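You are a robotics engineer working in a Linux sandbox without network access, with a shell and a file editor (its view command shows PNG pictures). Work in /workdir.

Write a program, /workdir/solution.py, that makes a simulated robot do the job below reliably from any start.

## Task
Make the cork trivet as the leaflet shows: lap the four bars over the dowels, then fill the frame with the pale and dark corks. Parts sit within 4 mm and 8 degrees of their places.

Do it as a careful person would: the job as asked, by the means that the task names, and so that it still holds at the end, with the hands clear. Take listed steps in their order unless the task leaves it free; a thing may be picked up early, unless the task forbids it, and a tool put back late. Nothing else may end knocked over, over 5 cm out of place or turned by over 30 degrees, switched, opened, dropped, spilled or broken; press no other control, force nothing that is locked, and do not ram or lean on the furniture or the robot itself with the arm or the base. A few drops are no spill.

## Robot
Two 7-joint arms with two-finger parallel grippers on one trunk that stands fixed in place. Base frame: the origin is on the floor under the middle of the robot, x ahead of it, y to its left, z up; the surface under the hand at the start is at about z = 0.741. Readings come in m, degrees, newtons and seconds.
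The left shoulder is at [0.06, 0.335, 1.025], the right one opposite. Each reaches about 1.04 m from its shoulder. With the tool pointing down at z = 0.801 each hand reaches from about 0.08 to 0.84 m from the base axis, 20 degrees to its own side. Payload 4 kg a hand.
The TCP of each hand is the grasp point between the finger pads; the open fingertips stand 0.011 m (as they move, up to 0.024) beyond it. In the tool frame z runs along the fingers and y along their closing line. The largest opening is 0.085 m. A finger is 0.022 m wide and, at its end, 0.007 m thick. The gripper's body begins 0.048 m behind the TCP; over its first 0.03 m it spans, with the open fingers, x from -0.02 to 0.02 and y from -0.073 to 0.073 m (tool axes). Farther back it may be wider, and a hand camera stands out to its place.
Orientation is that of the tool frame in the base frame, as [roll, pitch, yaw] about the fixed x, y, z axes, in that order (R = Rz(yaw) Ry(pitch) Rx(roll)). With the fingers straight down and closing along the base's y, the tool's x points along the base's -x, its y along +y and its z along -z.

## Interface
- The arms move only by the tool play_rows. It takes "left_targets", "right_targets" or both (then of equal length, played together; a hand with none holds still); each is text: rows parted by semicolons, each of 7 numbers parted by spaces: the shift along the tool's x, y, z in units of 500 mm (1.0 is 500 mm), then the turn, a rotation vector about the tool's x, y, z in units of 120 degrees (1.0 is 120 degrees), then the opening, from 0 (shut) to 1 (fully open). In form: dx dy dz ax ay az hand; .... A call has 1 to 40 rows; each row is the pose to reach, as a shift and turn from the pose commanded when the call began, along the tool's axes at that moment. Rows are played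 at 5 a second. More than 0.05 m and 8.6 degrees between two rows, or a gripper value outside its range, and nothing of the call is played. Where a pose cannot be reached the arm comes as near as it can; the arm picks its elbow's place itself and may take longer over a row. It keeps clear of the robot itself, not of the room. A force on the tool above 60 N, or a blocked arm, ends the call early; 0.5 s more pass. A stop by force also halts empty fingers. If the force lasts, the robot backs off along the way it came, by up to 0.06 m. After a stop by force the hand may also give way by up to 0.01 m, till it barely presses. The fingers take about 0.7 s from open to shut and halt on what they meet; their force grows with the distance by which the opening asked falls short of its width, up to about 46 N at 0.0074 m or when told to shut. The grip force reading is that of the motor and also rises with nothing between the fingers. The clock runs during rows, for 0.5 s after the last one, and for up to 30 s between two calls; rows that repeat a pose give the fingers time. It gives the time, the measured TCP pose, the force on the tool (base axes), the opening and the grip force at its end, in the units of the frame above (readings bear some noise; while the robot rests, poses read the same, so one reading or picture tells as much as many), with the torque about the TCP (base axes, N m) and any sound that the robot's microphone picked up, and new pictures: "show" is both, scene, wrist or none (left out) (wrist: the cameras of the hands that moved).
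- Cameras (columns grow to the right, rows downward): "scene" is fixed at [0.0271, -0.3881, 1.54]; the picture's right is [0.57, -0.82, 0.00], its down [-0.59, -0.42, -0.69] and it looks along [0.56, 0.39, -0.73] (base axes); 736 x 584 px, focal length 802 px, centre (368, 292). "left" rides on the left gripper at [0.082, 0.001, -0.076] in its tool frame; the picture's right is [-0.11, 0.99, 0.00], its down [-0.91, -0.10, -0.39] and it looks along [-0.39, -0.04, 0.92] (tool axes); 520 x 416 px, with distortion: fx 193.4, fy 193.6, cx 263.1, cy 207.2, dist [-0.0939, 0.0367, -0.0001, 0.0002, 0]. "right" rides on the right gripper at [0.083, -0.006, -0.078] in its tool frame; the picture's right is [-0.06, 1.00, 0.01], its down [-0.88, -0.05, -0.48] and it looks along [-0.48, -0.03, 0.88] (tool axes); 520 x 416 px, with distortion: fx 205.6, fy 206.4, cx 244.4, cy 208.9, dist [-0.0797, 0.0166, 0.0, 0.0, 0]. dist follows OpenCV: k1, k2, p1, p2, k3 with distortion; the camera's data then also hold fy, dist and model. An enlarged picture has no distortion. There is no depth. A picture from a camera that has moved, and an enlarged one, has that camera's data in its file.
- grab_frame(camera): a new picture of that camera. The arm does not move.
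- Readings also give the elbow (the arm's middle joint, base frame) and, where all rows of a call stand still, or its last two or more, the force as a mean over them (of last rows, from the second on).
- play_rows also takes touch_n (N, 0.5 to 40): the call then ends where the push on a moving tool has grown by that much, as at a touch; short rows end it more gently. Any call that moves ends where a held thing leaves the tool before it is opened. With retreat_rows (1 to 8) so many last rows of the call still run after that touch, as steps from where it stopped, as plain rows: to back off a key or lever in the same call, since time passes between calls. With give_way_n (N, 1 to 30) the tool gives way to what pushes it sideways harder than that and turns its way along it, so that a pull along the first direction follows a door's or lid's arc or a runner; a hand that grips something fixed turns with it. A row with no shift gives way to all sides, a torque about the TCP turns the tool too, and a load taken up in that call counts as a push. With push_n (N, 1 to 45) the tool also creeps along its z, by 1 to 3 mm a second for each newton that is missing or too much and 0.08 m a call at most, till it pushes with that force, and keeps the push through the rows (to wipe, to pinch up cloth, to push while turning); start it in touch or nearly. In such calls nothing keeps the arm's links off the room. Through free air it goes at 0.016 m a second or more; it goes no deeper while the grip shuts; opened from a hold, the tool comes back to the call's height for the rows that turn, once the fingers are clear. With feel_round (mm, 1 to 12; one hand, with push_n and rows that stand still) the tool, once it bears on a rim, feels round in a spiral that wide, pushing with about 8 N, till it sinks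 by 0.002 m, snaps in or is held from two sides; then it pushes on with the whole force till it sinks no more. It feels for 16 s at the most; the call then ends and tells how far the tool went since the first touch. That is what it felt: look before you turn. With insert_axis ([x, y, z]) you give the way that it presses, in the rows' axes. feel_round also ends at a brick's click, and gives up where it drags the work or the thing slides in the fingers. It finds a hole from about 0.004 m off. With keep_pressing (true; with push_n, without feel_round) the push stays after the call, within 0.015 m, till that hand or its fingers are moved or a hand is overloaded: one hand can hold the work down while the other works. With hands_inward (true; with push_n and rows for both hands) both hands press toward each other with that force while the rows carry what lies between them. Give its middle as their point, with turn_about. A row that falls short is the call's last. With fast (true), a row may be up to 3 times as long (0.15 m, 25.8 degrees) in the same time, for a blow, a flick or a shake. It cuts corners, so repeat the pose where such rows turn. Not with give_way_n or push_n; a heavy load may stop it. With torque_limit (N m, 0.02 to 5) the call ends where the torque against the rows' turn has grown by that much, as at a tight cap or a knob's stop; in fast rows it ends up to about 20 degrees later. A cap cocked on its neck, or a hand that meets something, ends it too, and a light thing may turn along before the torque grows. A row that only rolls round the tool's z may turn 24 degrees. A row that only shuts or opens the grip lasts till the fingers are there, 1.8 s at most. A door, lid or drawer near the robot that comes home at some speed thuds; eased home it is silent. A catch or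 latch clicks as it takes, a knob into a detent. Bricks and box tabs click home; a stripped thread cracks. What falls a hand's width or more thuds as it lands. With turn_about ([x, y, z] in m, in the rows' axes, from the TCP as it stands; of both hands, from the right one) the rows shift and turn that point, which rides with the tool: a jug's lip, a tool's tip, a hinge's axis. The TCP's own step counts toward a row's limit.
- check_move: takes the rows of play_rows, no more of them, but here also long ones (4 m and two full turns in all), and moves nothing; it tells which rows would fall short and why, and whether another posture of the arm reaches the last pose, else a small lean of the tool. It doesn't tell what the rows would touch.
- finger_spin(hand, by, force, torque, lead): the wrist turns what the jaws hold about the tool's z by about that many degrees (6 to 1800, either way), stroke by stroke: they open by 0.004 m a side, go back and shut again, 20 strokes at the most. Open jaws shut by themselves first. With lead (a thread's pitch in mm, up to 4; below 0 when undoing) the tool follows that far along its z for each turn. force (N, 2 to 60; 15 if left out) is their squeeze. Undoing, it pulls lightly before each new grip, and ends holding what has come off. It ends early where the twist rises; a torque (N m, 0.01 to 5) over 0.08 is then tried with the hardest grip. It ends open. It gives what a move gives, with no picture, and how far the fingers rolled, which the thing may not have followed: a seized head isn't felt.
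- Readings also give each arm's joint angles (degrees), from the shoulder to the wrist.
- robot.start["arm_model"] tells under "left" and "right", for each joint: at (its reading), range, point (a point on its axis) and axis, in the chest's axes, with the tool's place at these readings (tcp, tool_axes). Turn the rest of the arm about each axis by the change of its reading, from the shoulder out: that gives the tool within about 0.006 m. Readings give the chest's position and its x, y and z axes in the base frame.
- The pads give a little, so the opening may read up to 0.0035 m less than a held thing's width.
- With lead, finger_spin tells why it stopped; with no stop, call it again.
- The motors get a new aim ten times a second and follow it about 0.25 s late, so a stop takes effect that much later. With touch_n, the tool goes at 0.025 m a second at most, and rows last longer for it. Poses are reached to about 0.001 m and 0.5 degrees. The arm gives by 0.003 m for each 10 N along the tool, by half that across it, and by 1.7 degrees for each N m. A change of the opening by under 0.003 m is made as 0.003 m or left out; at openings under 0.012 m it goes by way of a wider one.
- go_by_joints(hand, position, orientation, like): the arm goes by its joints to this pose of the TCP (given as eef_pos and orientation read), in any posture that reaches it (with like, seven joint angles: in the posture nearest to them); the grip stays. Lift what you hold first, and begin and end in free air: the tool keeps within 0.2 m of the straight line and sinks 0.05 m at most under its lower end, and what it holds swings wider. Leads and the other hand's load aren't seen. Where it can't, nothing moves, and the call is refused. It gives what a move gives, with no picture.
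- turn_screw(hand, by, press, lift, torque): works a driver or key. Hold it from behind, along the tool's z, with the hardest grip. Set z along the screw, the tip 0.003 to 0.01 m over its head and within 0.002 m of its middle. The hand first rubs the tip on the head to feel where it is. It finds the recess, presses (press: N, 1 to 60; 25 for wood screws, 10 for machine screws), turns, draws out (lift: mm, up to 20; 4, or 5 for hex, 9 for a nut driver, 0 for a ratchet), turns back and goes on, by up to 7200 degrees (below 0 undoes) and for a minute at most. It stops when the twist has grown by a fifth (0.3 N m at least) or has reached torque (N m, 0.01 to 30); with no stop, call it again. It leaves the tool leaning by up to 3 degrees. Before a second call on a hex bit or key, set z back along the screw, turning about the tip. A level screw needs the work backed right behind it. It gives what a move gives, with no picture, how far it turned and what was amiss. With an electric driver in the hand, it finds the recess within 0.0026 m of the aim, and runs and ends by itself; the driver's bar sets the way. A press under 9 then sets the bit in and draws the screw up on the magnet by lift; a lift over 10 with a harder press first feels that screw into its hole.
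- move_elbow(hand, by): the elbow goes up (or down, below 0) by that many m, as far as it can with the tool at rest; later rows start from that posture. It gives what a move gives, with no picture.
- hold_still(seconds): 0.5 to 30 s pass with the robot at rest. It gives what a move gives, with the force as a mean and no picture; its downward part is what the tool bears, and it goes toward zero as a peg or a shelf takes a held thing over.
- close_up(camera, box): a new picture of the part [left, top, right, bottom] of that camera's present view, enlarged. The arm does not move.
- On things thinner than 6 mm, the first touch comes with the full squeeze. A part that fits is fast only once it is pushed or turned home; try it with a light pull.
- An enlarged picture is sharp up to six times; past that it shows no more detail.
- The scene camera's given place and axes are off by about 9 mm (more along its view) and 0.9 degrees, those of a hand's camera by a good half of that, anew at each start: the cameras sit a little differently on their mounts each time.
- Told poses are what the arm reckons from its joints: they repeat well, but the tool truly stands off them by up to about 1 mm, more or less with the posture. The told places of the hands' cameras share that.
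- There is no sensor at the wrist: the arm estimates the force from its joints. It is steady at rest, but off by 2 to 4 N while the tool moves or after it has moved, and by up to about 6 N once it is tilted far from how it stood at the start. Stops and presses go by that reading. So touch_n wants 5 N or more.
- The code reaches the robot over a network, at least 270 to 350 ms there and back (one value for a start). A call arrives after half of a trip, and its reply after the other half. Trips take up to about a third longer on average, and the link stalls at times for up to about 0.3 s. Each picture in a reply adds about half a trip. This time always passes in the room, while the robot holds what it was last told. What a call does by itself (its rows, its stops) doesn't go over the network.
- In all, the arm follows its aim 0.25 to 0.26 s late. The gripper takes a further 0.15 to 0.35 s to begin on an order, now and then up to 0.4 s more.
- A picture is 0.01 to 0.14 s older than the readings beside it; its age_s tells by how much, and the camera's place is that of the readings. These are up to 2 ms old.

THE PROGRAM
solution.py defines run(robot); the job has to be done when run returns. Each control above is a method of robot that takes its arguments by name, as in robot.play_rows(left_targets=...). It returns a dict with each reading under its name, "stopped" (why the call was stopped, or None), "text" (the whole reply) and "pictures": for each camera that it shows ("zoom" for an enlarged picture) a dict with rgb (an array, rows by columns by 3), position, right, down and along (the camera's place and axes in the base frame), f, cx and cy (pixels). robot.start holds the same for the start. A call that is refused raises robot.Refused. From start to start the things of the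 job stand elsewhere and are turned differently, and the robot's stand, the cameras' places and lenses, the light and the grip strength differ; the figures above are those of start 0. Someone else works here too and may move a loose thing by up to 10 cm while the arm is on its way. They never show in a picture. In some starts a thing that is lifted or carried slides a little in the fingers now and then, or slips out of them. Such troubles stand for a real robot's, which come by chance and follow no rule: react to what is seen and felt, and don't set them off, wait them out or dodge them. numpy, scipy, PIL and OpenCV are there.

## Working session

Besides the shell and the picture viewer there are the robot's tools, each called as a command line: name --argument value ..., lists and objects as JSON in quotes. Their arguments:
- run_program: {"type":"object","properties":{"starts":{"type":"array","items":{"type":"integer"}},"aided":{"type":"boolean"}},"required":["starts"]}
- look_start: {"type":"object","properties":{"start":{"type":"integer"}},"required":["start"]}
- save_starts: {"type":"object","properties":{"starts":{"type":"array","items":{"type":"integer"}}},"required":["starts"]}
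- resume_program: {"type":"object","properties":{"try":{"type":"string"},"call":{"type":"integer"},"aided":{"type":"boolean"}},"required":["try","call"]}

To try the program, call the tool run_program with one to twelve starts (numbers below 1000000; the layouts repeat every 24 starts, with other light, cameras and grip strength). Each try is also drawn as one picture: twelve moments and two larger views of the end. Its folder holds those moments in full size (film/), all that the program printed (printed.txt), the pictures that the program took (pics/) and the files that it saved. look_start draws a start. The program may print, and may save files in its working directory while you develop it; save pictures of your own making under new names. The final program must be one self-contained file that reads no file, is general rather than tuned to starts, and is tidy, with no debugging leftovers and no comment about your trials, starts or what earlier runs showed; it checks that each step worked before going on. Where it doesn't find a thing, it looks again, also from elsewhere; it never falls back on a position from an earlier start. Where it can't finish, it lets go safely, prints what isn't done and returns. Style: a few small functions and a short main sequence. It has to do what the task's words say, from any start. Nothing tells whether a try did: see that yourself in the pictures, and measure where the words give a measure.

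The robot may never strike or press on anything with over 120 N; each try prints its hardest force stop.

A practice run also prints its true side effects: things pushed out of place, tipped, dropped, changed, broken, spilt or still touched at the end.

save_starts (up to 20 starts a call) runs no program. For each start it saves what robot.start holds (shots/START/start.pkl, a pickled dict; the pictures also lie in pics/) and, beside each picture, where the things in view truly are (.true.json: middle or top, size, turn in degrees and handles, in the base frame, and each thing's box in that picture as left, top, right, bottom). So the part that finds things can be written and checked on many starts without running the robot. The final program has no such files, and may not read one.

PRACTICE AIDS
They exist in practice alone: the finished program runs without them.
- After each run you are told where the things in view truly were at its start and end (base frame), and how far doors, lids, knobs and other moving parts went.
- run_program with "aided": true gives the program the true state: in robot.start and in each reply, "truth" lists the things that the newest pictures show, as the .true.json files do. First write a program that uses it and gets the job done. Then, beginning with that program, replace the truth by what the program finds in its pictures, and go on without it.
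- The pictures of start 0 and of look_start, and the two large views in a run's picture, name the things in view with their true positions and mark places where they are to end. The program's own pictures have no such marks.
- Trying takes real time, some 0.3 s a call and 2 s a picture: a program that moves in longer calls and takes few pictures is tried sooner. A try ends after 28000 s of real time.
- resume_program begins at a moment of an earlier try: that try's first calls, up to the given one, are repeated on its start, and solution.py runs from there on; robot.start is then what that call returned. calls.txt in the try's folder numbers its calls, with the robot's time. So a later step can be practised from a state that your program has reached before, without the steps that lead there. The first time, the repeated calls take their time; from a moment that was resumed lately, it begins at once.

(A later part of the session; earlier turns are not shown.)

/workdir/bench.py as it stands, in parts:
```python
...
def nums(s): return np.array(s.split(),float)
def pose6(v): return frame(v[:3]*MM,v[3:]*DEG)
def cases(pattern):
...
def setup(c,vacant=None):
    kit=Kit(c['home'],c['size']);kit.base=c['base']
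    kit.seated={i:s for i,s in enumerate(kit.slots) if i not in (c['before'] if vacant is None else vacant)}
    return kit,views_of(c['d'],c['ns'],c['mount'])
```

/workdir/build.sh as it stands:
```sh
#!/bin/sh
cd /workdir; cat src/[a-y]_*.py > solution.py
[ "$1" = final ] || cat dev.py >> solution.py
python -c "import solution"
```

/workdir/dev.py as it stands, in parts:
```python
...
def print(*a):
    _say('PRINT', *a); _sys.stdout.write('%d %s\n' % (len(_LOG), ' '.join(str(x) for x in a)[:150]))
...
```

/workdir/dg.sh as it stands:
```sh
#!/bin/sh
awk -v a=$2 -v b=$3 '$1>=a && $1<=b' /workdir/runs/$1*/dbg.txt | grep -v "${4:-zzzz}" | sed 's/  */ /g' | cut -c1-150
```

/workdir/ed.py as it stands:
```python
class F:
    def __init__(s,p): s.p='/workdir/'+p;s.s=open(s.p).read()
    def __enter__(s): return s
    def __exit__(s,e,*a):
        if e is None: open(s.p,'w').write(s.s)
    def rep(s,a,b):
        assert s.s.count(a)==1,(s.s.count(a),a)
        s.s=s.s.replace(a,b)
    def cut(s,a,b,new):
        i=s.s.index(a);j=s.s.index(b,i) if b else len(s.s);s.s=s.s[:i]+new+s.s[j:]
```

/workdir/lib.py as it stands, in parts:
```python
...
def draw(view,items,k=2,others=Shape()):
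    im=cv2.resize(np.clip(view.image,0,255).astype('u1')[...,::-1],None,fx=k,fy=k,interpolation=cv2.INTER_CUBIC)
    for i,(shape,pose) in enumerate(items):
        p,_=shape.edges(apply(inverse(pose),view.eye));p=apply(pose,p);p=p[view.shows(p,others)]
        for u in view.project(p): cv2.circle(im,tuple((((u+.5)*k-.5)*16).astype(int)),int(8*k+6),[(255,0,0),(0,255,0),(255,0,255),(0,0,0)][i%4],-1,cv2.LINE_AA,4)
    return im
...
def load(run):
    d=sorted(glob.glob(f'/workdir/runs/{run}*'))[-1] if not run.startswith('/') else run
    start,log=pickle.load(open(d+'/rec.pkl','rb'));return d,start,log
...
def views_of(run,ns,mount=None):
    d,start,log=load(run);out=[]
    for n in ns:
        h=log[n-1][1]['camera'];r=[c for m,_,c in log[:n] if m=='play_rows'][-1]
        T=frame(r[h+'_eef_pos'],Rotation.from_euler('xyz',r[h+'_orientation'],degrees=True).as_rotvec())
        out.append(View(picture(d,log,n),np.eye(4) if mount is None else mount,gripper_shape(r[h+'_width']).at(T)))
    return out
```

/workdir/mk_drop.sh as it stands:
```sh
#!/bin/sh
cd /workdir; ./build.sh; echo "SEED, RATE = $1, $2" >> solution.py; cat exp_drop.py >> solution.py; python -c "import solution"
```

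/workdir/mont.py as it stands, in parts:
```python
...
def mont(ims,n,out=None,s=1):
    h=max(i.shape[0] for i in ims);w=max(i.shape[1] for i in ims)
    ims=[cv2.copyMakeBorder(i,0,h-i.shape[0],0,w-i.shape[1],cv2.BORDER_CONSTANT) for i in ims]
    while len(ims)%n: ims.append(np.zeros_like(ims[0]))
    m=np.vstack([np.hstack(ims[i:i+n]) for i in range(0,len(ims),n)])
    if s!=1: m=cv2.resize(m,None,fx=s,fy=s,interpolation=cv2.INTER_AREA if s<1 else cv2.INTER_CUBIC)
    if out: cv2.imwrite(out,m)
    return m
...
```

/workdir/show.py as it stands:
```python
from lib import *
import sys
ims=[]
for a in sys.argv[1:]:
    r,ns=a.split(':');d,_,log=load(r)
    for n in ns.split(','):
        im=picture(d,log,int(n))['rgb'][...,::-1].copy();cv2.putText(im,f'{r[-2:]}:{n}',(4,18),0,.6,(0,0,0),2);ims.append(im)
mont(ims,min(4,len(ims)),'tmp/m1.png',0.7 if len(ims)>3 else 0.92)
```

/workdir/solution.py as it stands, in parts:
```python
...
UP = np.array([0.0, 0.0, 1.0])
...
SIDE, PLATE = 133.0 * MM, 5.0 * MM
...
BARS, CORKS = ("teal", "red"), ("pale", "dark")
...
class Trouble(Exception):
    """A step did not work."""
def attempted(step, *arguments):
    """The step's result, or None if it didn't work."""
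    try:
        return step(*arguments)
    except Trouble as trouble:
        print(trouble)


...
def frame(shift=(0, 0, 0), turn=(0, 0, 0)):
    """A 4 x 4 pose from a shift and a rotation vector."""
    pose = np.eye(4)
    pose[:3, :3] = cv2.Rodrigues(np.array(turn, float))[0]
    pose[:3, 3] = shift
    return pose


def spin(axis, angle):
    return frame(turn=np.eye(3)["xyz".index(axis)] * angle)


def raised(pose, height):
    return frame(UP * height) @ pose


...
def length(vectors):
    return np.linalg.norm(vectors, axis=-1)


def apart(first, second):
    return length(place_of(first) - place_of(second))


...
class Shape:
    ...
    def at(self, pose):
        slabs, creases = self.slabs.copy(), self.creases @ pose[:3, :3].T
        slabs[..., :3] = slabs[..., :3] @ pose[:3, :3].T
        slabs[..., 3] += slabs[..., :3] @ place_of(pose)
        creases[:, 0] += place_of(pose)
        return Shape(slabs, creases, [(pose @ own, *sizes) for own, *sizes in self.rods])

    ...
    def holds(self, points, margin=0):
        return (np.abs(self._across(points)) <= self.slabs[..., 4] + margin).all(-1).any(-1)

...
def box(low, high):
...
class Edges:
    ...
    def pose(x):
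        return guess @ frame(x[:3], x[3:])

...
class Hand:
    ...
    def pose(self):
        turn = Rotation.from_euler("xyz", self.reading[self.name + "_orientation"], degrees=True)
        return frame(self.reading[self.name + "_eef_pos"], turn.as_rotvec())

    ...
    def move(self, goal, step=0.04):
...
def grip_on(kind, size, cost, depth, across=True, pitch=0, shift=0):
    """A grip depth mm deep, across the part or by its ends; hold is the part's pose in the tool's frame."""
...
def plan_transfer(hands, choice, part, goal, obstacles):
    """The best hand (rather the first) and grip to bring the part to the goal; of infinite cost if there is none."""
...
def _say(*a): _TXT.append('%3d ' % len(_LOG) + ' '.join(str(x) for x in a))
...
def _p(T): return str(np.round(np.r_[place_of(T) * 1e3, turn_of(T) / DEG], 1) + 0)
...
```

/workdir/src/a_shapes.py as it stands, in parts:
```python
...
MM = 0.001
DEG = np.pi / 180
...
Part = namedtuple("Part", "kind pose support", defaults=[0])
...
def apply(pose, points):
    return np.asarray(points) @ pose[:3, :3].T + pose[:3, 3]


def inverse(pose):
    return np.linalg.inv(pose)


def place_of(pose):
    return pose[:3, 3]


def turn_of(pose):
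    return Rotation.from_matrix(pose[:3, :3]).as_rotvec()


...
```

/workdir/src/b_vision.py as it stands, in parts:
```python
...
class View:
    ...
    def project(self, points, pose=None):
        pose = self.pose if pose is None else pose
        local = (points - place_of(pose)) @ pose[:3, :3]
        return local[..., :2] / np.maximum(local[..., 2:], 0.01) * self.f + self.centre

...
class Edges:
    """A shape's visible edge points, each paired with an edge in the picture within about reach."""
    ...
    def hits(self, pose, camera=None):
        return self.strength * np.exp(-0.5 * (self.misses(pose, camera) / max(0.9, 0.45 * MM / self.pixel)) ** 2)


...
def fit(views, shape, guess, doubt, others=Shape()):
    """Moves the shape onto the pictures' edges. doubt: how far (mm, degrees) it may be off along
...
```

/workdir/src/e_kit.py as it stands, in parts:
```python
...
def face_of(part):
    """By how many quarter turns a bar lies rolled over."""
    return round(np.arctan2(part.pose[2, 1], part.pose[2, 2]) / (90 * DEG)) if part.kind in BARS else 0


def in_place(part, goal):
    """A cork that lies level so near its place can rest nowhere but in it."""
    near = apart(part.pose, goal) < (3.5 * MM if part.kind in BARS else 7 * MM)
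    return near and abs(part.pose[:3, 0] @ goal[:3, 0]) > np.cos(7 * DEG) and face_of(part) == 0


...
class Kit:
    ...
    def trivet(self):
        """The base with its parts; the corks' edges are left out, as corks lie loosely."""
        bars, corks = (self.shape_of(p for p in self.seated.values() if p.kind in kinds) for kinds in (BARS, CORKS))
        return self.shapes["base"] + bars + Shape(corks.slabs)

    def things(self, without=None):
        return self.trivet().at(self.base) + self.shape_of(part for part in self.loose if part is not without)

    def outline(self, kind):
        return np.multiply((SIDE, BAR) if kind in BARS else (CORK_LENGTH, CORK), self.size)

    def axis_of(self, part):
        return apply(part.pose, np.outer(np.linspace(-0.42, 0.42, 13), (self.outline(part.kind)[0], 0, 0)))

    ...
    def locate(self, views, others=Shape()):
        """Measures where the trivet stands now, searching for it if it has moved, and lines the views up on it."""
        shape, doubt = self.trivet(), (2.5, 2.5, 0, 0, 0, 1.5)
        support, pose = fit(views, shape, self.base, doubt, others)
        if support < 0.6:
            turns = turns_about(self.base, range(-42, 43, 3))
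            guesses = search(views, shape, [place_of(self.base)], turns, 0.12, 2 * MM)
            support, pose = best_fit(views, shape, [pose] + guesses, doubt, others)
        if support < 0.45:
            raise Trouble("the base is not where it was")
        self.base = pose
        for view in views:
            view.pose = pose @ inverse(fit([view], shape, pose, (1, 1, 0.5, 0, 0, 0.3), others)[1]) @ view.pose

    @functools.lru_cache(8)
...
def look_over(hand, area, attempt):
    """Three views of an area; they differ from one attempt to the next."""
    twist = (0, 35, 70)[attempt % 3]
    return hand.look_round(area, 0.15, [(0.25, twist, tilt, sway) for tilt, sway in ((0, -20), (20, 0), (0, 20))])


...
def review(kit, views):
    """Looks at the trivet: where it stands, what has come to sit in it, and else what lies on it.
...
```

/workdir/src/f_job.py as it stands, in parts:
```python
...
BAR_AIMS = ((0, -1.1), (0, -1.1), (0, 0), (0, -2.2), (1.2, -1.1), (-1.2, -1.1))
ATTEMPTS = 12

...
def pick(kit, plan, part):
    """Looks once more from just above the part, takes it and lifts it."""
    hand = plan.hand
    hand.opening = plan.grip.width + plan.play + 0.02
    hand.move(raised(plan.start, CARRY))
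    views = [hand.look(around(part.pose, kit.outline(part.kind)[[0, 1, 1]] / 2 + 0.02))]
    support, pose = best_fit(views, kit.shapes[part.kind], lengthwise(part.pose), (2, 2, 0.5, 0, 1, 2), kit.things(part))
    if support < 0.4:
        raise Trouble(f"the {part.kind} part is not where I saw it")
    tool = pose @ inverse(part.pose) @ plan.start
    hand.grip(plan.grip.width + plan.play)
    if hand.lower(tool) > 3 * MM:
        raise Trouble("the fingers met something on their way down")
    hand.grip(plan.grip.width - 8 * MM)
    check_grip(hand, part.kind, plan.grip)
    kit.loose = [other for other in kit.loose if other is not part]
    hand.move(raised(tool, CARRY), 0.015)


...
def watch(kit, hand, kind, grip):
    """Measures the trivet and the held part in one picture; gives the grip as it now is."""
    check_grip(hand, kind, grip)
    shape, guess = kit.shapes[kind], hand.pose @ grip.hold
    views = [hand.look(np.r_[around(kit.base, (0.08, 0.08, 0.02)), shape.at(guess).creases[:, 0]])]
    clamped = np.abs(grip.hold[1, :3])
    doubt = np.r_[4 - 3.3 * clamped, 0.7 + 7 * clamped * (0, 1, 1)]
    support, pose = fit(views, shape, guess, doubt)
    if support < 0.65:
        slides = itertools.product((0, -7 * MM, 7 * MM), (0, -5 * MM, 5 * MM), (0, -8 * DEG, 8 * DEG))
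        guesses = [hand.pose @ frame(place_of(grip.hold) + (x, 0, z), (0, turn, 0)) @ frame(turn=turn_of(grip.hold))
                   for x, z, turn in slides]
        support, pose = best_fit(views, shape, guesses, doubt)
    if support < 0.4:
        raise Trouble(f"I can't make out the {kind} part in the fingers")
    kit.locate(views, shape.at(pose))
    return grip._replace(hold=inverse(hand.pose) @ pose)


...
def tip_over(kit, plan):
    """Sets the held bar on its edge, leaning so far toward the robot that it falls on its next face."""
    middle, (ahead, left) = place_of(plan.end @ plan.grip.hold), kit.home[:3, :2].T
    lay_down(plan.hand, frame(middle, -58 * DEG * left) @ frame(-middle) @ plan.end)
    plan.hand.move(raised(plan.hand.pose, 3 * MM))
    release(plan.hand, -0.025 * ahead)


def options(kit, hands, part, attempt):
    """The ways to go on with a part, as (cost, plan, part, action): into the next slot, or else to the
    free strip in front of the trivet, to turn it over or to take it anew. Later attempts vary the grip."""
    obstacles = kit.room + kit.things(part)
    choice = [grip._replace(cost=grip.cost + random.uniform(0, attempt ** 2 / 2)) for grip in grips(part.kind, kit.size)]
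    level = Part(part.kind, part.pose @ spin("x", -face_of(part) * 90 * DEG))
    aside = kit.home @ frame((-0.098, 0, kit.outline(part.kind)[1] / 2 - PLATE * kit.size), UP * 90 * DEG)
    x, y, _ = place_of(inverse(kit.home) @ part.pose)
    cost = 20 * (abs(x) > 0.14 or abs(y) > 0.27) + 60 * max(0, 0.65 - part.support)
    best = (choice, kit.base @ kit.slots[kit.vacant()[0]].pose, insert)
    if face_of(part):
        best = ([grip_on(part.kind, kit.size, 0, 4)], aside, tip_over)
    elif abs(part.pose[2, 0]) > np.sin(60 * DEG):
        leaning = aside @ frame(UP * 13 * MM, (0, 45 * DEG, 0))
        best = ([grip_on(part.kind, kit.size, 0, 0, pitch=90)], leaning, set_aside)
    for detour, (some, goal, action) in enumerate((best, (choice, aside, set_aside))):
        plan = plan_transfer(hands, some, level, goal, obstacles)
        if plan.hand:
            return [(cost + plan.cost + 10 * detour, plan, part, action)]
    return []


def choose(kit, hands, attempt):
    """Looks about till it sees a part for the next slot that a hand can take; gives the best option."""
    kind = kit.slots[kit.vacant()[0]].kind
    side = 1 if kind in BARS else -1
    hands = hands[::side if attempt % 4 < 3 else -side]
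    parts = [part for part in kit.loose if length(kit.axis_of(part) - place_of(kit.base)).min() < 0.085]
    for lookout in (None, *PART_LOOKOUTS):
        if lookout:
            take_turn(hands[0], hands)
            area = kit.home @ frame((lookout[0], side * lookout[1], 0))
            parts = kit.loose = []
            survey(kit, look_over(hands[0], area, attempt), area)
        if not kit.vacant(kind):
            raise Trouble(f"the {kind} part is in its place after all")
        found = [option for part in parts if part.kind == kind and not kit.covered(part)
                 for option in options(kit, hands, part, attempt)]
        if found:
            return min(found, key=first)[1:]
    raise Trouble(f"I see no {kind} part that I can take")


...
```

```bash
cd /workdir && ./dg.sh 018_start83 40 260 "pin <enter> [dpr]\|fit <\(watch\)\|teal 0.[0-4]\|grip <\|survey\|review\|lower <pick" | head -60; echo;  ./dg.sh 018_start81 436 450 "pin <\|survey"; echo; ./dg.sh 018_start76 155 225 "pin <\|survey\|review\|fit <loc\|grip <rel"; ./dg.sh 018_start80 52 72 "pin <\|survey\|review\|fit <loc\|grip <rel"
```

```text
 44 fit <locate> 0.68 d[0. 0.2 0. 0. 0. 0. ]
 44 fit <locate> 0.76 d[ 0.2 -0.4 0.6 0. 0. -0.1]
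 44 DROP slot 0 phase 2 row 0 of 3
 49 PRINT the left arm forced slip
 55 fit <locate> 0.20 d[ 0.1 -0.1 0. 0. 0. -0.2]
 55 best_fit <locate> 0.68 d[43.9 25.4 0. 0. 0. -6.6]
 55 fit <locate> 0.78 d[-0.1 -0.1 0.4 0. 0. 0. ]
 55 fit <locate> 0.63 d[0.1 0.4 0.1 0. 0. 0.1]
 55 fit <locate> 0.70 d[0.1 0. 0.1 0. 0. 0. ]
 55 pin <enter> teal 0.83 [ 37.9 -7.8 16.7 -64.9 -74.5 62.2]
 55 pin <enter> teal 0.86 [-39.6 174.6 2.2 -1.9 -1. 90.8]
 55 choose <move_part> teal tip_over left cost 0.1 grip 0.0 at [702. 157.5 763.9 -62.1 -77.9 65.8] att [ 8. -1. 95.] end [ 0. 0. 102.]
 57 best_fit <pick> 0.80 d[ 0.5 -1.5 -0.3 0. 0.1 0.5]
 64 stopped stopped in row 17 (left hand): the force on the tool changed by as much as was asked; the 
 64 lower <lay_down> short 3.7 err [ 0.3 -0.1 3.7] F [1.8, -2.0, -0.4]
 74 fit <locate> 0.77 d[0. 0.2 0. 0. 0. 0.1]
 74 fit <locate> 0.84 d[-0.1 -0.4 0.3 0. 0. 0. ]
 74 fit <locate> 0.78 d[0.2 0.2 0.1 0. 0. 0. ]
 74 fit <locate> 0.80 d[-0.2 0. 0.4 0. 0. 0. ]
 74 pin <enter> teal 0.61 [-39.5 174. 1.3 -3.3 0.4 90.6]
 81 pin <enter> teal 0.82 [-40.2 174.3 2.3 -1.1 -0.5 91.2]
 81 choose <move_part> teal insert left cost 0.8 grip 0.6 at [608. 332.2 749.5 -1.1 -0.5 96.3] att [ 9. 0. 96.] end [ 9. 1. 95.]
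 83 best_fit <pick> 0.86 d[ 0. -0.3 0.2 0. -0.2 0.2]
 89 fit <locate> 0.64 d[-0.1 0.4 0. 0. 0. 0.2]
 89 fit <locate> 0.77 d[ 0.3 -0.6 0.9 0. 0. -0.1]
 91 fit <locate> 0.60 d[ 0. 0.1 0. 0. 0. -0.1]
 91 best_fit <locate> 0.60 d[0. 0. 0. 0. 0. 0.]
 91 fit <locate> 0.75 d[ 0.4 -0.7 0.9 0. 0. -0.1]
 92 stopped stopped in row 17 (left hand): the force on the tool changed by as much as was asked; the 
 92 lower <insert> short 4.1 err [0.5 0.2 4.1] F [1.5, 0.3, 1.0]
 93 fit <locate> 0.55 d[0.4 0.3 0. 0. 0. 0.1]
 93 best_fit <locate> 0.55 d[0. 0. 0. 0. 0. 0.]
 93 fit <locate> 0.75 d[ 0.4 -0.6 0.9 0. 0. 0. ]
102 fit <locate> 0.74 d[ 0.3 -0.6 0. 0. 0. 0. ]
102 fit <locate> 0.78 d[ 0. -0.1 0.3 0. 0. -0.1]
102 fit <locate> 0.80 d[0.2 0. 0.3 0. 0. 0.1]
102 fit <locate> 0.75 d[-0.4 0.2 0.2 0. 0. 0. ]
102 pin <enter> teal 0.77 [61. 0.7 8.4 -0.6 -0.5 89.9]
114 pin <enter> teal 0.78 [-130.5 -41.5 2.6 -66.6 -74.4 73.7]
114 choose <move_part> teal tip_over left cost 0.0 grip 0.0 at [537.9 109.1 749.7 -63.8 -78.2 77.5] att [ 0. -1. 102.] end [ 0. 0. 102.]
116 best_fit <pick> 0.86 d[-0.4 -0.4 -0.6 0. -0.1 0.3]
119 DROP slot 1 phase 0 row 1 of 5
124 PRINT the left arm forced slip
130 fit <locate> 0.76 d[-0.1 0. 0. 0. 0. 0. ]
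130 fit <locate> 0.84 d[ 0. -0.4 0.3 0. 0. -0.1]
130 fit <locate> 0.78 d[-0.1 0.6 0. 0. 0. 0. ]
130 fit <locate> 0.83 d[-0.1 0. 0.5 0. 0. 0. ]
142 pin <enter> teal 0.78 [-130.8 -41. 2.9 -66.7 -75. 73.8]
142 choose <move_part> teal tip_over left cost 0.0 grip 0.0 at [537.5 109.7 750.1 -63.9 -78.8 77.5] att [ 0. -1. 102.] end [ 0. 0. 102.]
144 best_fit <pick> 0.85 d[-0.3 -0.3 -0.1 0. 0. 0.5]
151 stopped stopped in row 18 (left hand): the force on the tool changed by as much as was asked; the 
151 lower <lay_down> short 3.5 err [-0. 0.4 3.5] F [0.8, -1.5, -1.5]
161 fit <locate> 0.80 d[0. 0. 0. 0. 0. 0.]
161 fit <locate> 0.83 d[ 0. -0.2 0.2 0. 0. 0. ]
161 fit <locate> 0.80 d[0. 0.2 0.2 0. 0. 0. ]
161 fit <locate> 0.80 d[-0.1 -0.1 0.4 0. 0. 0. ]
174 pin <enter> teal 0.77 [-128.6 -39.5 2.9 -66.3 -74.4 74. ]
174 choose <move_part> teal tip_over left cost 0.0 grip 0.0 at [539.6 111.4 750. -63.5 -78.2 77.8] att [ 0. 0. 102.] end [ 0. 0. 102.]
176 best_fit <pick> 0.86 d[-0.3 -0.1 -0.1 0. 0. 0.2]
183 stopped stopped in row 17 (left hand): the force on the tool changed by as much as was asked; the 

436 grip <pick> ask 35.5 got 44.1
439 fit <watch> 0.80 d[ 0. -0.2 -0.1 0. 0.1 -0.2]
439 fit <locate> 0.44 d[-0.1 0.4 0. 0. 0. 0.4]
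439 best_fit <locate> 0.44 d[0. 0. 0. 0. 0. 0.]
442 lower <lay_down> short 0.4 err [ 0.9 -0.1 0.4] F [-1.2, 0.7, 0.2]
443 grip <release> ask 48.7 got 48.3
445 PRINT the base is not where it was

156 choose <move_part> red insert left cost 3.9 grip 1.8 at [595.5 156.8 750.3 -3. -0.2 9.8] att [-3. 0. 10.] end [ 0. 0. 183.]
158 best_fit <pick> 0.87 d[0.4 0. 0. 0. 0.1 0. ]
159 grip <pick> ask 21.1 got 21.6
160 stopped stopped in row 16 (left hand): the force on the tool changed by as much as was asked; the 
160 lower <pick> short 7.1 err [ 0. -0.6 7.1] F [-1.4, -0.5, -0.3]
163 PRINT the fingers met something on their way down
169 choose <move_part> red insert left cost 4.0 grip 1.9 at [596.1 157.1 749.8 1. 0.5 9.8] att [ 1. 1. 10.] end [ 0. 0. 183.]
171 best_fit <pick> 0.88 d[ 0.1 0.1 0.1 0. -0.1 -0.1]
172 grip <pick> ask 21.1 got 21.1
173 stopped stopped in row 16 (left hand): the force on the tool changed by as much as was asked; the 
173 lower <pick> short 9.3 err [0.1 0.1 9.3] F [1.1, 0.5, 0.2]
176 PRINT the fingers met something on their way down
183 choose <move_part> red insert left cost 4.1 grip 2.9 at [596.1 157.6 749.7 3.9 0.4 9.8] att [ 2. 10. 10.] end [0. 9. 3.]
185 best_fit <pick> 0.83 d[-0.5 0. 0.1 0. -0.1 0. ]
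186 grip <pick> ask 21.1 got 21.6
187 stopped stopped in row 16 (left hand): the force on the tool changed by as much as was asked; the 
187 lower <pick> short 7.3 err [ 1. -0.6 7.3] F [0.2, 1.8, -1.4]
190 PRINT the fingers met something on their way down
197 choose <move_part> red insert right cost 4.9 grip 3.7 at [596.2 157.6 749.5 4.3 0.3 9.8] att [ 6. -8. -10.] end [ 0. 9. 178.]
199 best_fit <pick> 0.91 d[ 0.1 -1.3 0.1 0. -0.1 0.2]
200 grip <pick> ask 27.1 got 27.3
201 stopped stopped in row 15 (right hand): the force on the tool changed by as much as was asked; the
201 lower <pick> short 8.7 err [0. 0.1 8.7] F [0.1, -1.4, 1.0]
204 PRINT the fingers met something on their way down
211 choose <move_part> red insert left cost 3.4 grip 3.2 at [596.4 155.8 750. 0.2 0.3 10.3] att [-1. 9. 10.] end [0. 9. 2.]
213 best_fit <pick> 0.88 d[-0.1 1.6 0. 0. 0. -0.5]
214 grip <pick> ask 27.1 got 27.3
215 lower <pick> short -0.5 err [ 0.1 0.2 -0.5] F [0.1, -0.5, -0.5]
216 grip <pick> ask 7.1 got 15.2
219 fit <watch> 0.91 d[-0.1 0.2 0.2 -0.1 0.4 -0.2]
221 fit <watch> 0.89 d[-0.3 0.1 0.2 -0.1 0.1 -0.1]
222 lower <insert> short 2.4 err [ 0.2 -0.1 2.4] F [1.4, 2.8, 2.7]
223 fit <watch> 0.89 d[ 0. -0.2 0.3 0. 0.4 -0.1]
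 57 choose <move_part> teal insert left cost 0.7 grip 0.7 at [647.3 240.2 751.7 -1.3 -0.6 86.7] att [ 0. -1. 87.] end [ 0. 0. 85.]
 59 best_fit <pick> 0.46 d[-0.3 -2.8 0. 0. 0. 0.5]
 60 grip <pick> ask 27.8 got 28.1
 61 lower <pick> short -0.5 err [-0. 0.3 -0.5] F [0.8, 1.5, 2.9]
 62 grip <pick> ask 7.8 got 16.0
 65 fit <watch> 0.36 d[-2.1 -0.4 2.1 -0.1 0.4 0.2]
 65 best_fit <watch> 0.48 d[-8.7 0. -2.3 0. 10. 0.4]
 68 lower <lay_down> short 0.2 err [-0. -0.1 0.2] F [1.7, -1.5, 1.9]
 71 PRINT the teal part lies badly in the fingers
```

```bash
cd /workdir && python show.py 018_start81:439 018_start80:59,65 018_start76:158 018_start83:44,53,144,91; ./dg.sh 018_start80 51 57 "pin <enter> [dpr]\|fit <loc"; grep -h -B1 "fit <locate" runs/01[678]*/dbg.txt | grep -A1 "fit <watch" | grep " fit <locate" | awk '{print $4}' | sort -n | head -30 | tr '\n' ' '
```

```text
 51 pin <enter> teal 0.85 [ 19.4 189.8 2.3 -1.4 -1.1 92.2]
 51 pin <enter> teal 0.33 [-93.9 154.2 18.1 50. 80.3 48.9]
 51 pin <enter> teal 0.23 [-104. 139. 6.5 -20.2 19.4 90.3]
 51 pin <enter> teal 0.27 [-102.2 123. 17.3 -12.8 13.5 84.9]
 51 pin <enter> teal 0.32 [-92.8 152.2 22.6 -9.6 14.1 82.4]
 51 survey <review> teal red pale pale dark dark
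 51 review <<lambda>> vacant [0, 1, 2, 3, 4, 5, 6, 7, 8, 9, 10, 11] loose ['teal', 'red', 'pale', 'pale', 'dark', 'dark'] cpu 44
 57 pin <enter> teal 0.87 [-92.7 188. 1.9 -0.6 -0.1 74.6]
 57 pin <enter> teal 0.84 [ 20.4 189.6 1.8 -1.3 -0.7 92.2]
 57 survey <choose> teal teal red red
 57 choose <move_part> teal insert left cost 0.7 grip 0.7 at [647.3 240.2 751.7 -1.3 -0.6 86.7] att [ 0. -1. 87.] end [ 0. 0. 85.]
0.41 0.43 0.44 0.46 0.49 0.50 0.51 0.52 0.52 0.52 0.52 0.53 0.53 0.53 0.53 0.54 0.54 0.55 0.55 0.55 0.55 0.55 0.55 0.55 0.56 0.56 0.56 0.56 0.56 0.57 
```

View /workdir/tmp/m1.png

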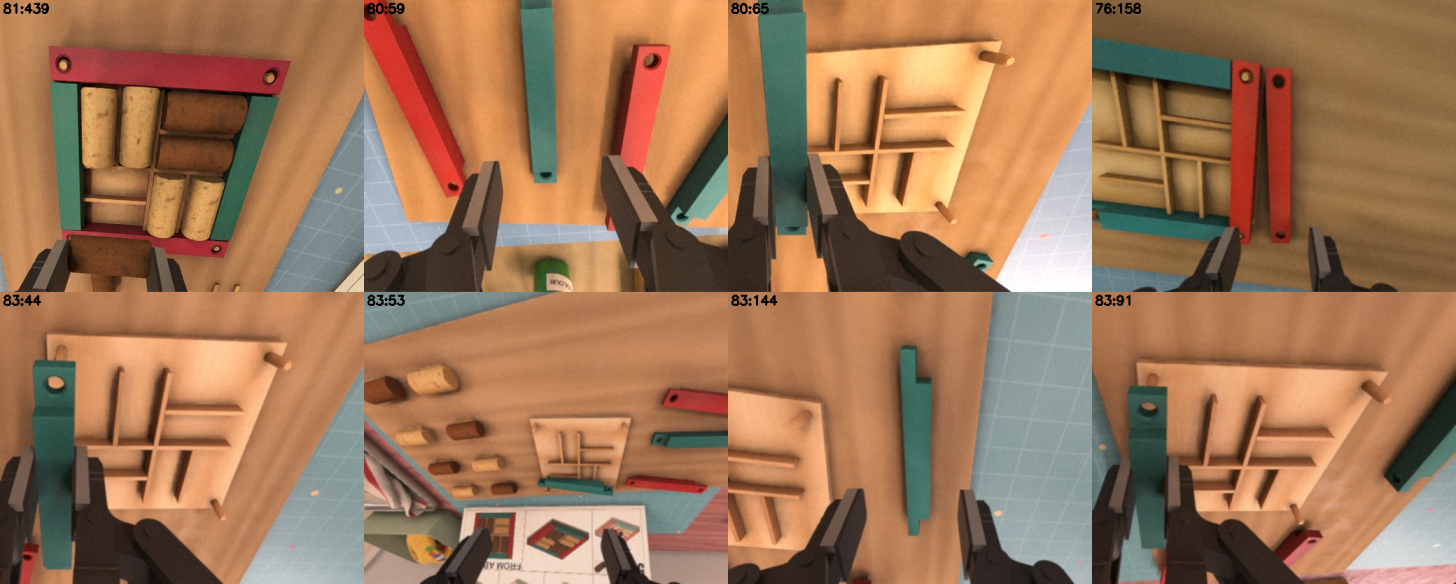

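```bash
cd /workdir && cat > t_loc.py <<'E'
from bench import *
ims=[]
for run,n in (('018_start81',439),('018_start83',93)):
    c=[c for c in cases(run) if c['ns'][-1]>n][0];txt=open(c['d']+'/dbg.txt').read();d,start,log=load(run)
    cal=re.findall(r'mount \[(.*?)\]',txt);m=pose6(nums(cal[log[n-1][1]['camera']=='left']))
    kit,_=setup(c)
    for i in range(4):
        if i in kit.seated:
            P=[pose6(nums(x)) for x in re.findall(r'pin <enter> %s \S+ \[(.*?)\]'%kit.slots[i].kind,txt)]
            p=[p for p in P if in_place(Part(kit.slots[i].kind,p),kit.slots[i].pose)][0];kit.seated[i]=Part(kit.slots[i].kind,p);print(place_of(inverse(kit.slots[i].pose)@p)*1e3,turn_of(inverse(kit.slots[i].pose)@p)/DEG)
    v=views_of(run,[n],m)[0];sh=kit.trivet()
    for doubt in ((2.5,2.5,2,0,0,1.5),(2.5,2.5,2,1,1,1.5),(2.5,2.5,0,0,0,1.5)):
        s,p=fit([v],sh,kit.base,doubt);print(run,'%.2f'%s,place_of(inverse(kit.base)@p)*1e3,turn_of(inverse(kit.base)@p)/DEG)
    e=Edges(v,sh,p,.6*MM);im=draw(v,[],2)
    for u,h in zip(v.project(apply(p,e.points)),e.hits(p)): cv2.circle(im,tuple(((u+.5)*2).astype(int)),2,(0,255,0) if h>.5 else (255,0,0),-1)
    ims.append(im[:760,:900])
mont(ims,2,'tmp/m1.png',1)
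E
python t_loc.py
```

```text
Traceback (most recent call last):
  File "/workdir/t_loc.py", line 4, in <module>
    c=[c for c in cases(run) if c['ns'][-1]>n][0];txt=open(c['d']+'/dbg.txt').read();d,start,log=load(run)
      ~~~~~~~~~~~~~~~~~~~~~~~~~~~~~~~~~~~~~~~~^^^
IndexError: list index out of range
```

View /workdir/tmp/m1.png

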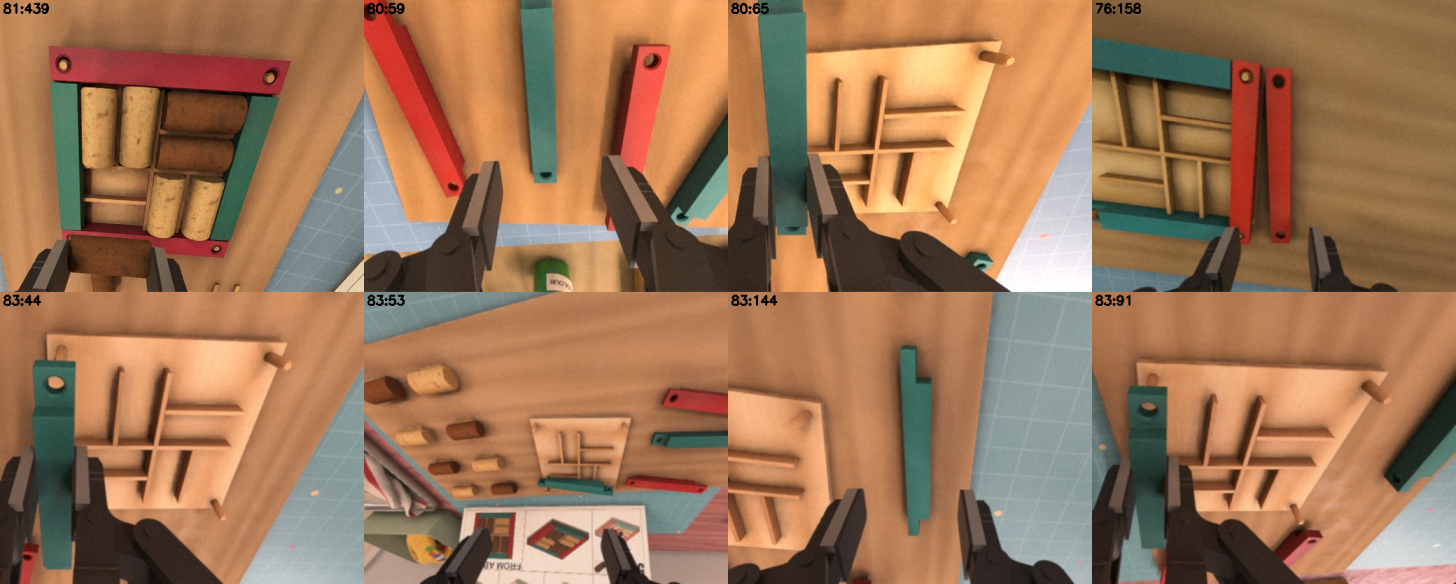

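```bash
cd /workdir && sed -i 's/review <\\w+> vacant/review \\S+ vacant/' bench.py && python t_loc.py
```

```text
[-0.4  -0.5  -0.52] [ 0.19 -0.19  0.  ]
[0.5  0.1  0.38] [0.19 0.19 0.3 ]
[-0.1  -0.1  -0.02] [ 0.45 -0.25 -0.  ]
[ 0.2  -0.4   0.08] [0.3 0.2 0.2]
018_start81 0.67 [0.56 0.37 2.28] [ 0.   -0.   -0.69]
018_start81 0.68 [0.57 0.37 2.16] [ 0.11 -0.52 -0.68]
018_start81 0.43 [0.75 0.55 0.  ] [-0.    0.   -0.44]
018_start83 0.70 [ 0.36 -0.8   1.19] [0.   0.   0.19]
018_start83 0.69 [ 0.28 -0.71  1.06] [0.03 0.11 0.21]
018_start83 0.49 [-0.27 -0.02  0.  ] [0.  0.  0.2]
```

```bash
cd /workdir && python - <<'E'
from ed import F
with F('src/e_kit.py') as f:
    f.rep('(2.5, 2.5, 0, 0, 0, 1.5)','(2.5, 2.5, 1.5, 0, 0, 1.5)')
    f.rep('''        self.base = pose
        for view in views:
            view.pose = pose @ inverse(fit([view], shape, pose, (1, 1, 0.5, 0, 0, 0.3), others)[1]) @ view.pose
''','''        self.base = raised(pose, self.home[2, 3] - pose[2, 3])
        for view in views:
            view.pose = self.base @ inverse(fit([view], shape, pose, (1, 1, 0.5, 0, 0, 0.3), others)[1]) @ view.pose
''')
    f.rep('if support < 0.45:\n            raise Trouble("the base','if support < 0.42:\n            raise Trouble("the base')
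with F('src/f_job.py') as f:
    f.rep('    kit.locate(views, shape.at(pose))\n','')
    f.rep('    clamped = np.abs','    kit.locate(views, shape.at(guess))\n    clamped = np.abs')
    f.rep('if support < 0.4:\n        raise Trouble(f"the {part.kind} part is not where','if support < (0.55 if part.kind in BARS else 0.4):\n        raise Trouble(f"the {part.kind} part is not where')
    f.rep('kit.home[:3, :2].T','kit.base[:3, :2].T')
    f.rep('-58 * DEG * left','-TIPPING * left')
    f.rep('    plan.hand.move(raised(plan.hand.pose, 3 * MM))\n','')
    f.rep('ATTEMPTS = 12','TIPPING = 52 * DEG\nATTEMPTS = 12')
    f.rep('aside = kit.home @','aside = kit.base @')
    f.rep('''    parts = [part for part in kit.loose if length(kit.axis_of(part) - place_of(kit.base)).min() < 0.085]
''','''    in_the_way = box((-0.13, -0.085, -0.1), (0.085, 0.085, 0.1)).at(kit.base)
    parts = [part for part in kit.loose if in_the_way.holds(kit.axis_of(part)).any()]
''')
E
cat > exp_tip.py <<'E'


def assemble(kit, hands):
    global TIPPING
    plan, part, action = choose(kit, hands, 0)
    for attempt, angle in enumerate((52, 50, 54, 52, 50, 54, 52, 48)):
        TIPPING = angle * DEG
        aside = kit.base @ frame((-0.098, 0, kit.outline(part.kind)[1] / 2 - PLATE * kit.size), UP * 90 * DEG)
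        level = Part(part.kind, part.pose @ spin("x", -face_of(part) * 90 * DEG))
        plan = plan_transfer(hands, [grip_on(part.kind, kit.size, 0, 4)], level, aside, kit.room + kit.things(part))
        attempted(lambda: (pick(kit, plan, part), tip_over(kit, plan)))
        review(kit, look_over(hands[0], kit.base, attempt))
        L = [p for p in kit.loose if apart(p.pose, aside) < 0.05]
        if not L: plan, part, action = choose(kit, hands, 0); continue
        part = L[0]
        _say('DROP angle', angle, 'face', face_of(part), _p(inverse(aside) @ part.pose))
    return []
E
./build.sh; cat exp_tip.py >> solution.py
```

```text
(no output)
```

run_program --starts '[83,81]' --aided true

```text
start 83: the program ran to its end; ended at 591 s after 181 calls; force stops 0; side effects: none; picture: runs/019_start83/film.png
truly, at the start (base frame, m): trivet base middle [0.626, 0.128, 0.752], turned -78.0 degrees; teal frame bar middle [0.49, 0.317, 0.749], turned -102.0 degrees; teal frame bar middle [0.608, 0.332, 0.749], turned -83.0 degrees; red frame bar middle [0.564, 0.322, 0.749], turned 88.0 degrees; red frame bar middle [0.693, 0.319, 0.749], turned 89.0 degrees; pale cork middle [0.565, -0.021, 0.752], turned -78.0 degrees; pale cork middle [0.643, -0.097, 0.752], turned 102.0 degrees; dark cork middle [0.742, 0.016, 0.752], turned -78.0 degrees; dark cork middle [0.701, -0.085, 0.752], turned 102.0 degrees; pale cork middle [0.683, 0.004, 0.752], turned -78.0 degrees; pale cork middle [0.76, -0.073, 0.752], turned 102.0 degrees; dark cork middle [0.624, -0.009, 0.752], turned -78.0 degrees; dark cork middle [0.581, -0.098, 0.752], turned 104.0 degrees; green poster colour jar middle [0.57, 0.461, 0.757], turned -96.0 degrees; black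 poster colour jar middle [0.558, 0.532, 0.757], turned -93.0 degrees; paint caddy middle [0.422, 0.542, 0.747], turned -77.0 degrees
truly, at the end (base frame, m): trivet base middle [0.626, 0.128, 0.752], turned -78.0 degrees; teal frame bar middle [0.522, 0.105, 0.749], turned -79.0 degrees; teal frame bar middle [0.608, 0.332, 0.749], turned -83.0 degrees; red frame bar middle [0.564, 0.322, 0.749], turned 88.0 degrees; red frame bar middle [0.693, 0.319, 0.749], turned 89.0 degrees; pale cork middle [0.565, -0.021, 0.752], turned -78.0 degrees; pale cork middle [0.642, -0.097, 0.752], turned 102.0 degrees; dark cork middle [0.742, 0.016, 0.752], turned -78.0 degrees; dark cork middle [0.701, -0.085, 0.752], turned 102.0 degrees; pale cork middle [0.683, 0.004, 0.752], turned -78.0 degrees; pale cork middle [0.76, -0.073, 0.752], turned 102.0 degrees; dark cork middle [0.624, -0.009, 0.752], turned -78.0 degrees; dark cork middle [0.581, -0.098, 0.752], turned 104.0 degrees; green poster colour jar middle [0.57, 0.461, 0.757], turned -96.0 degrees; paint caddy middle [0.422, 0.542, 0.747], turned -77.0 degrees; black poster colour jar middle [0.558, 0.532, 0.757], turned -93.0 degrees
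181 The trivet is complete.

start 81: the program ran to its end; ended at 483 s after 170 calls; force stops 0; side effects: none; picture: runs/019_start81/film.png
truly, at the start (base frame, m): trivet base middle [0.62, -0.028, 0.75], turned -86.0 degrees; teal frame bar middle [0.5, 0.15, 0.747], turned -83.0 degrees; teal frame bar middle [0.639, 0.131, 0.747], turned -103.0 degrees; red frame bar middle [0.588, 0.135, 0.747], turned 78.0 degrees; red frame bar middle [0.703, 0.132, 0.747], turned 88.0 degrees; pale cork middle [0.542, -0.157, 0.75], turned -86.0 degrees; pale cork middle [0.664, -0.231, 0.75], turned -86.0 degrees; dark cork middle [0.715, -0.133, 0.75], turned -83.0 degrees; dark cork middle [0.606, -0.236, 0.75], turned -86.0 degrees; pale cork middle [0.657, -0.148, 0.75], turned -86.0 degrees; pale cork middle [0.723, -0.227, 0.75], turned -87.0 degrees; dark cork middle [0.6, -0.153, 0.75], turned -86.0 degrees; dark cork middle [0.549, -0.24, 0.75], turned -87.0 degrees; green poster colour jar middle [0.63, 0.308, 0.756], turned -132.0 degrees; project board middle [0.62, -0.028, 0.738], turned -86.0 degrees; paint caddy middle [0.546, 0.418, 0.746], turned -111.0 degrees
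truly, at the end (base frame, m): trivet base middle [0.62, -0.028, 0.75], turned -86.0 degrees; teal frame bar middle [0.515, -0.037, 0.747], turned -85.0 degrees; teal frame bar middle [0.639, 0.131, 0.747], turned -103.0 degrees; red frame bar middle [0.588, 0.134, 0.747], turned 78.0 degrees; red frame bar middle [0.703, 0.132, 0.747], turned 88.0 degrees; pale cork middle [0.542, -0.157, 0.75], turned -86.0 degrees; pale cork middle [0.664, -0.231, 0.75], turned -86.0 degrees; dark cork middle [0.715, -0.134, 0.75], turned -83.0 degrees; dark cork middle [0.606, -0.236, 0.75], turned -86.0 degrees; pale cork middle [0.657, -0.148, 0.75], turned -85.0 degrees; pale cork middle [0.723, -0.227, 0.75], turned -87.0 degrees; dark cork middle [0.6, -0.153, 0.75], turned -86.0 degrees; dark cork middle [0.549, -0.24, 0.75], turned -87.0 degrees; paint caddy middle [0.546, 0.418, 0.746], turned -111.0 degrees; towel middle [0.62, -0.462, 0.759], its own corners [[0.5, -0.461, 0.739], [0.592, -0.511, 0.739], [0.748, -0.426, 0.764], [0.637, -0.497, 0.78]], 19% lying open; steel tray middle [0.593, -0.487, 0.744], turned -96.0 degrees
43 the left arm stopped in row 10 (left hand): the held thing left the tool; the commanded pose is now the measured one
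73 the left arm stopped in row 5 (left hand): the held thing left the tool; the commanded pose is now the measured one
170 The trivet is complete.
```

```bash
cd /workdir && grep -h "DROP\|lower <lay" runs/019*/dbg.txt | sed 's/  */ /g' | cut -c1-90
```

```text
 49 DROP angle 52 face 2 [ -1.2 -26. -0.6 179.8 0.6 0. ]
 58 lower <lay_down> short 2.0 err [0.8 0.2 2. ] F [-0.3, 3.0, 5.4]
 67 DROP angle 50 face 1 [-0.5 8. -0.3 90.3 0.1 0. ]
 79 DROP angle 54 face 0 [-1. 5.9 -0.4 2.2 0.2 0.7]
 88 lower <lay_down> short 1.3 err [0.4 0. 1.3] F [-0.2, 3.1, 4.1]
 97 DROP angle 52 face -1 [ -1.3 5.6 -0.6 -90.4 -0.5 0.5]
106 lower <lay_down> short 1.6 err [ 0.8 -0. 1.6] F [-1.3, 3.8, 4.7]
115 DROP angle 50 face -2 [ -1.1 7.3 -0.5 -177.1 -1.1 0.1]
124 lower <lay_down> short 1.3 err [-0.4 -0.2 1.3] F [-0.9, 4.1, 6.4]
133 DROP angle 54 face 1 [-1.4 6.4 -0.1 91.4 0.3 0.1]
142 lower <lay_down> short 1.8 err [1.2 0.3 1.8] F [-3.0, 4.3, 5.4]
151 DROP angle 52 face 0 [-1.2 5.4 -0.5 -0.7 0. 0.5]
160 lower <lay_down> short 2.1 err [ 0.4 -0.5 2.1] F [-1.6, 4.2, 5.2]
169 DROP angle 48 face -1 [ -1.7 8. -0.4 -90. -0.4 0.2]
 45 lower <lay_down> short 3.0 err [0.1 0.6 3. ] F [0.3, -1.1, -0.6]
 54 DROP angle 52 face -1 [ 0.6 7. -0.4 -89.8 -0.3 -0.1]
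 63 lower <lay_down> short 2.7 err [ 0.5 -0.3 2.7] F [1.2, -2.3, 0.2]
 72 DROP angle 50 face -2 [ 0.1 8.8 -0.7 -178. 0.2 -0.2]
 81 lower <lay_down> short 2.7 err [0.2 0.3 2.7] F [0.6, -2.3, -0.8]
 90 DROP angle 54 face 1 [ 1.4 7.5 -1.2 91.1 -0.5 -0.7]
 99 lower <lay_down> short 2.1 err [ 1. -0.8 2.1] F [1.6, -1.2, -0.3]
108 DROP angle 52 face 0 [ 0.2 6.9 -0.4 0.9 -0.4 -0.1]
117 lower <lay_down> short 3.0 err [-0. 0.3 3. ] F [2.1, -2.6, 3.3]
126 DROP angle 50 face -1 [ -0.1 7.3 -1. -90.4 -0.1 0. ]
135 lower <lay_down> short 2.5 err [-0. -0.3 2.5] F [1.3, -1.5, 1.9]
144 DROP angle 54 face 2 [ 0.1 8.1 -0.9 179.7 -0.2 -0.1]
153 lower <lay_down> short 2.7 err [ 0.9 -0. 2.7] F [1.5, -2.2, 1.2]
162 DROP angle 52 face 1 [ 1.1 8.2 -0.8 90.9 -0.2 0.2]
171 lower <lay_down> short 3.2 err [-0.1 -0.7 3.2] F [2.3, -0.9, -0.4]
180 DROP angle 48 face 0 [-0.5 8.4 -0.7 0.2 -0.1 -0.6]
```

```bash
cd /workdir && cp -r src old/v3 && ./mk_drop.sh 2 0.7
```

```text
(no output)
```

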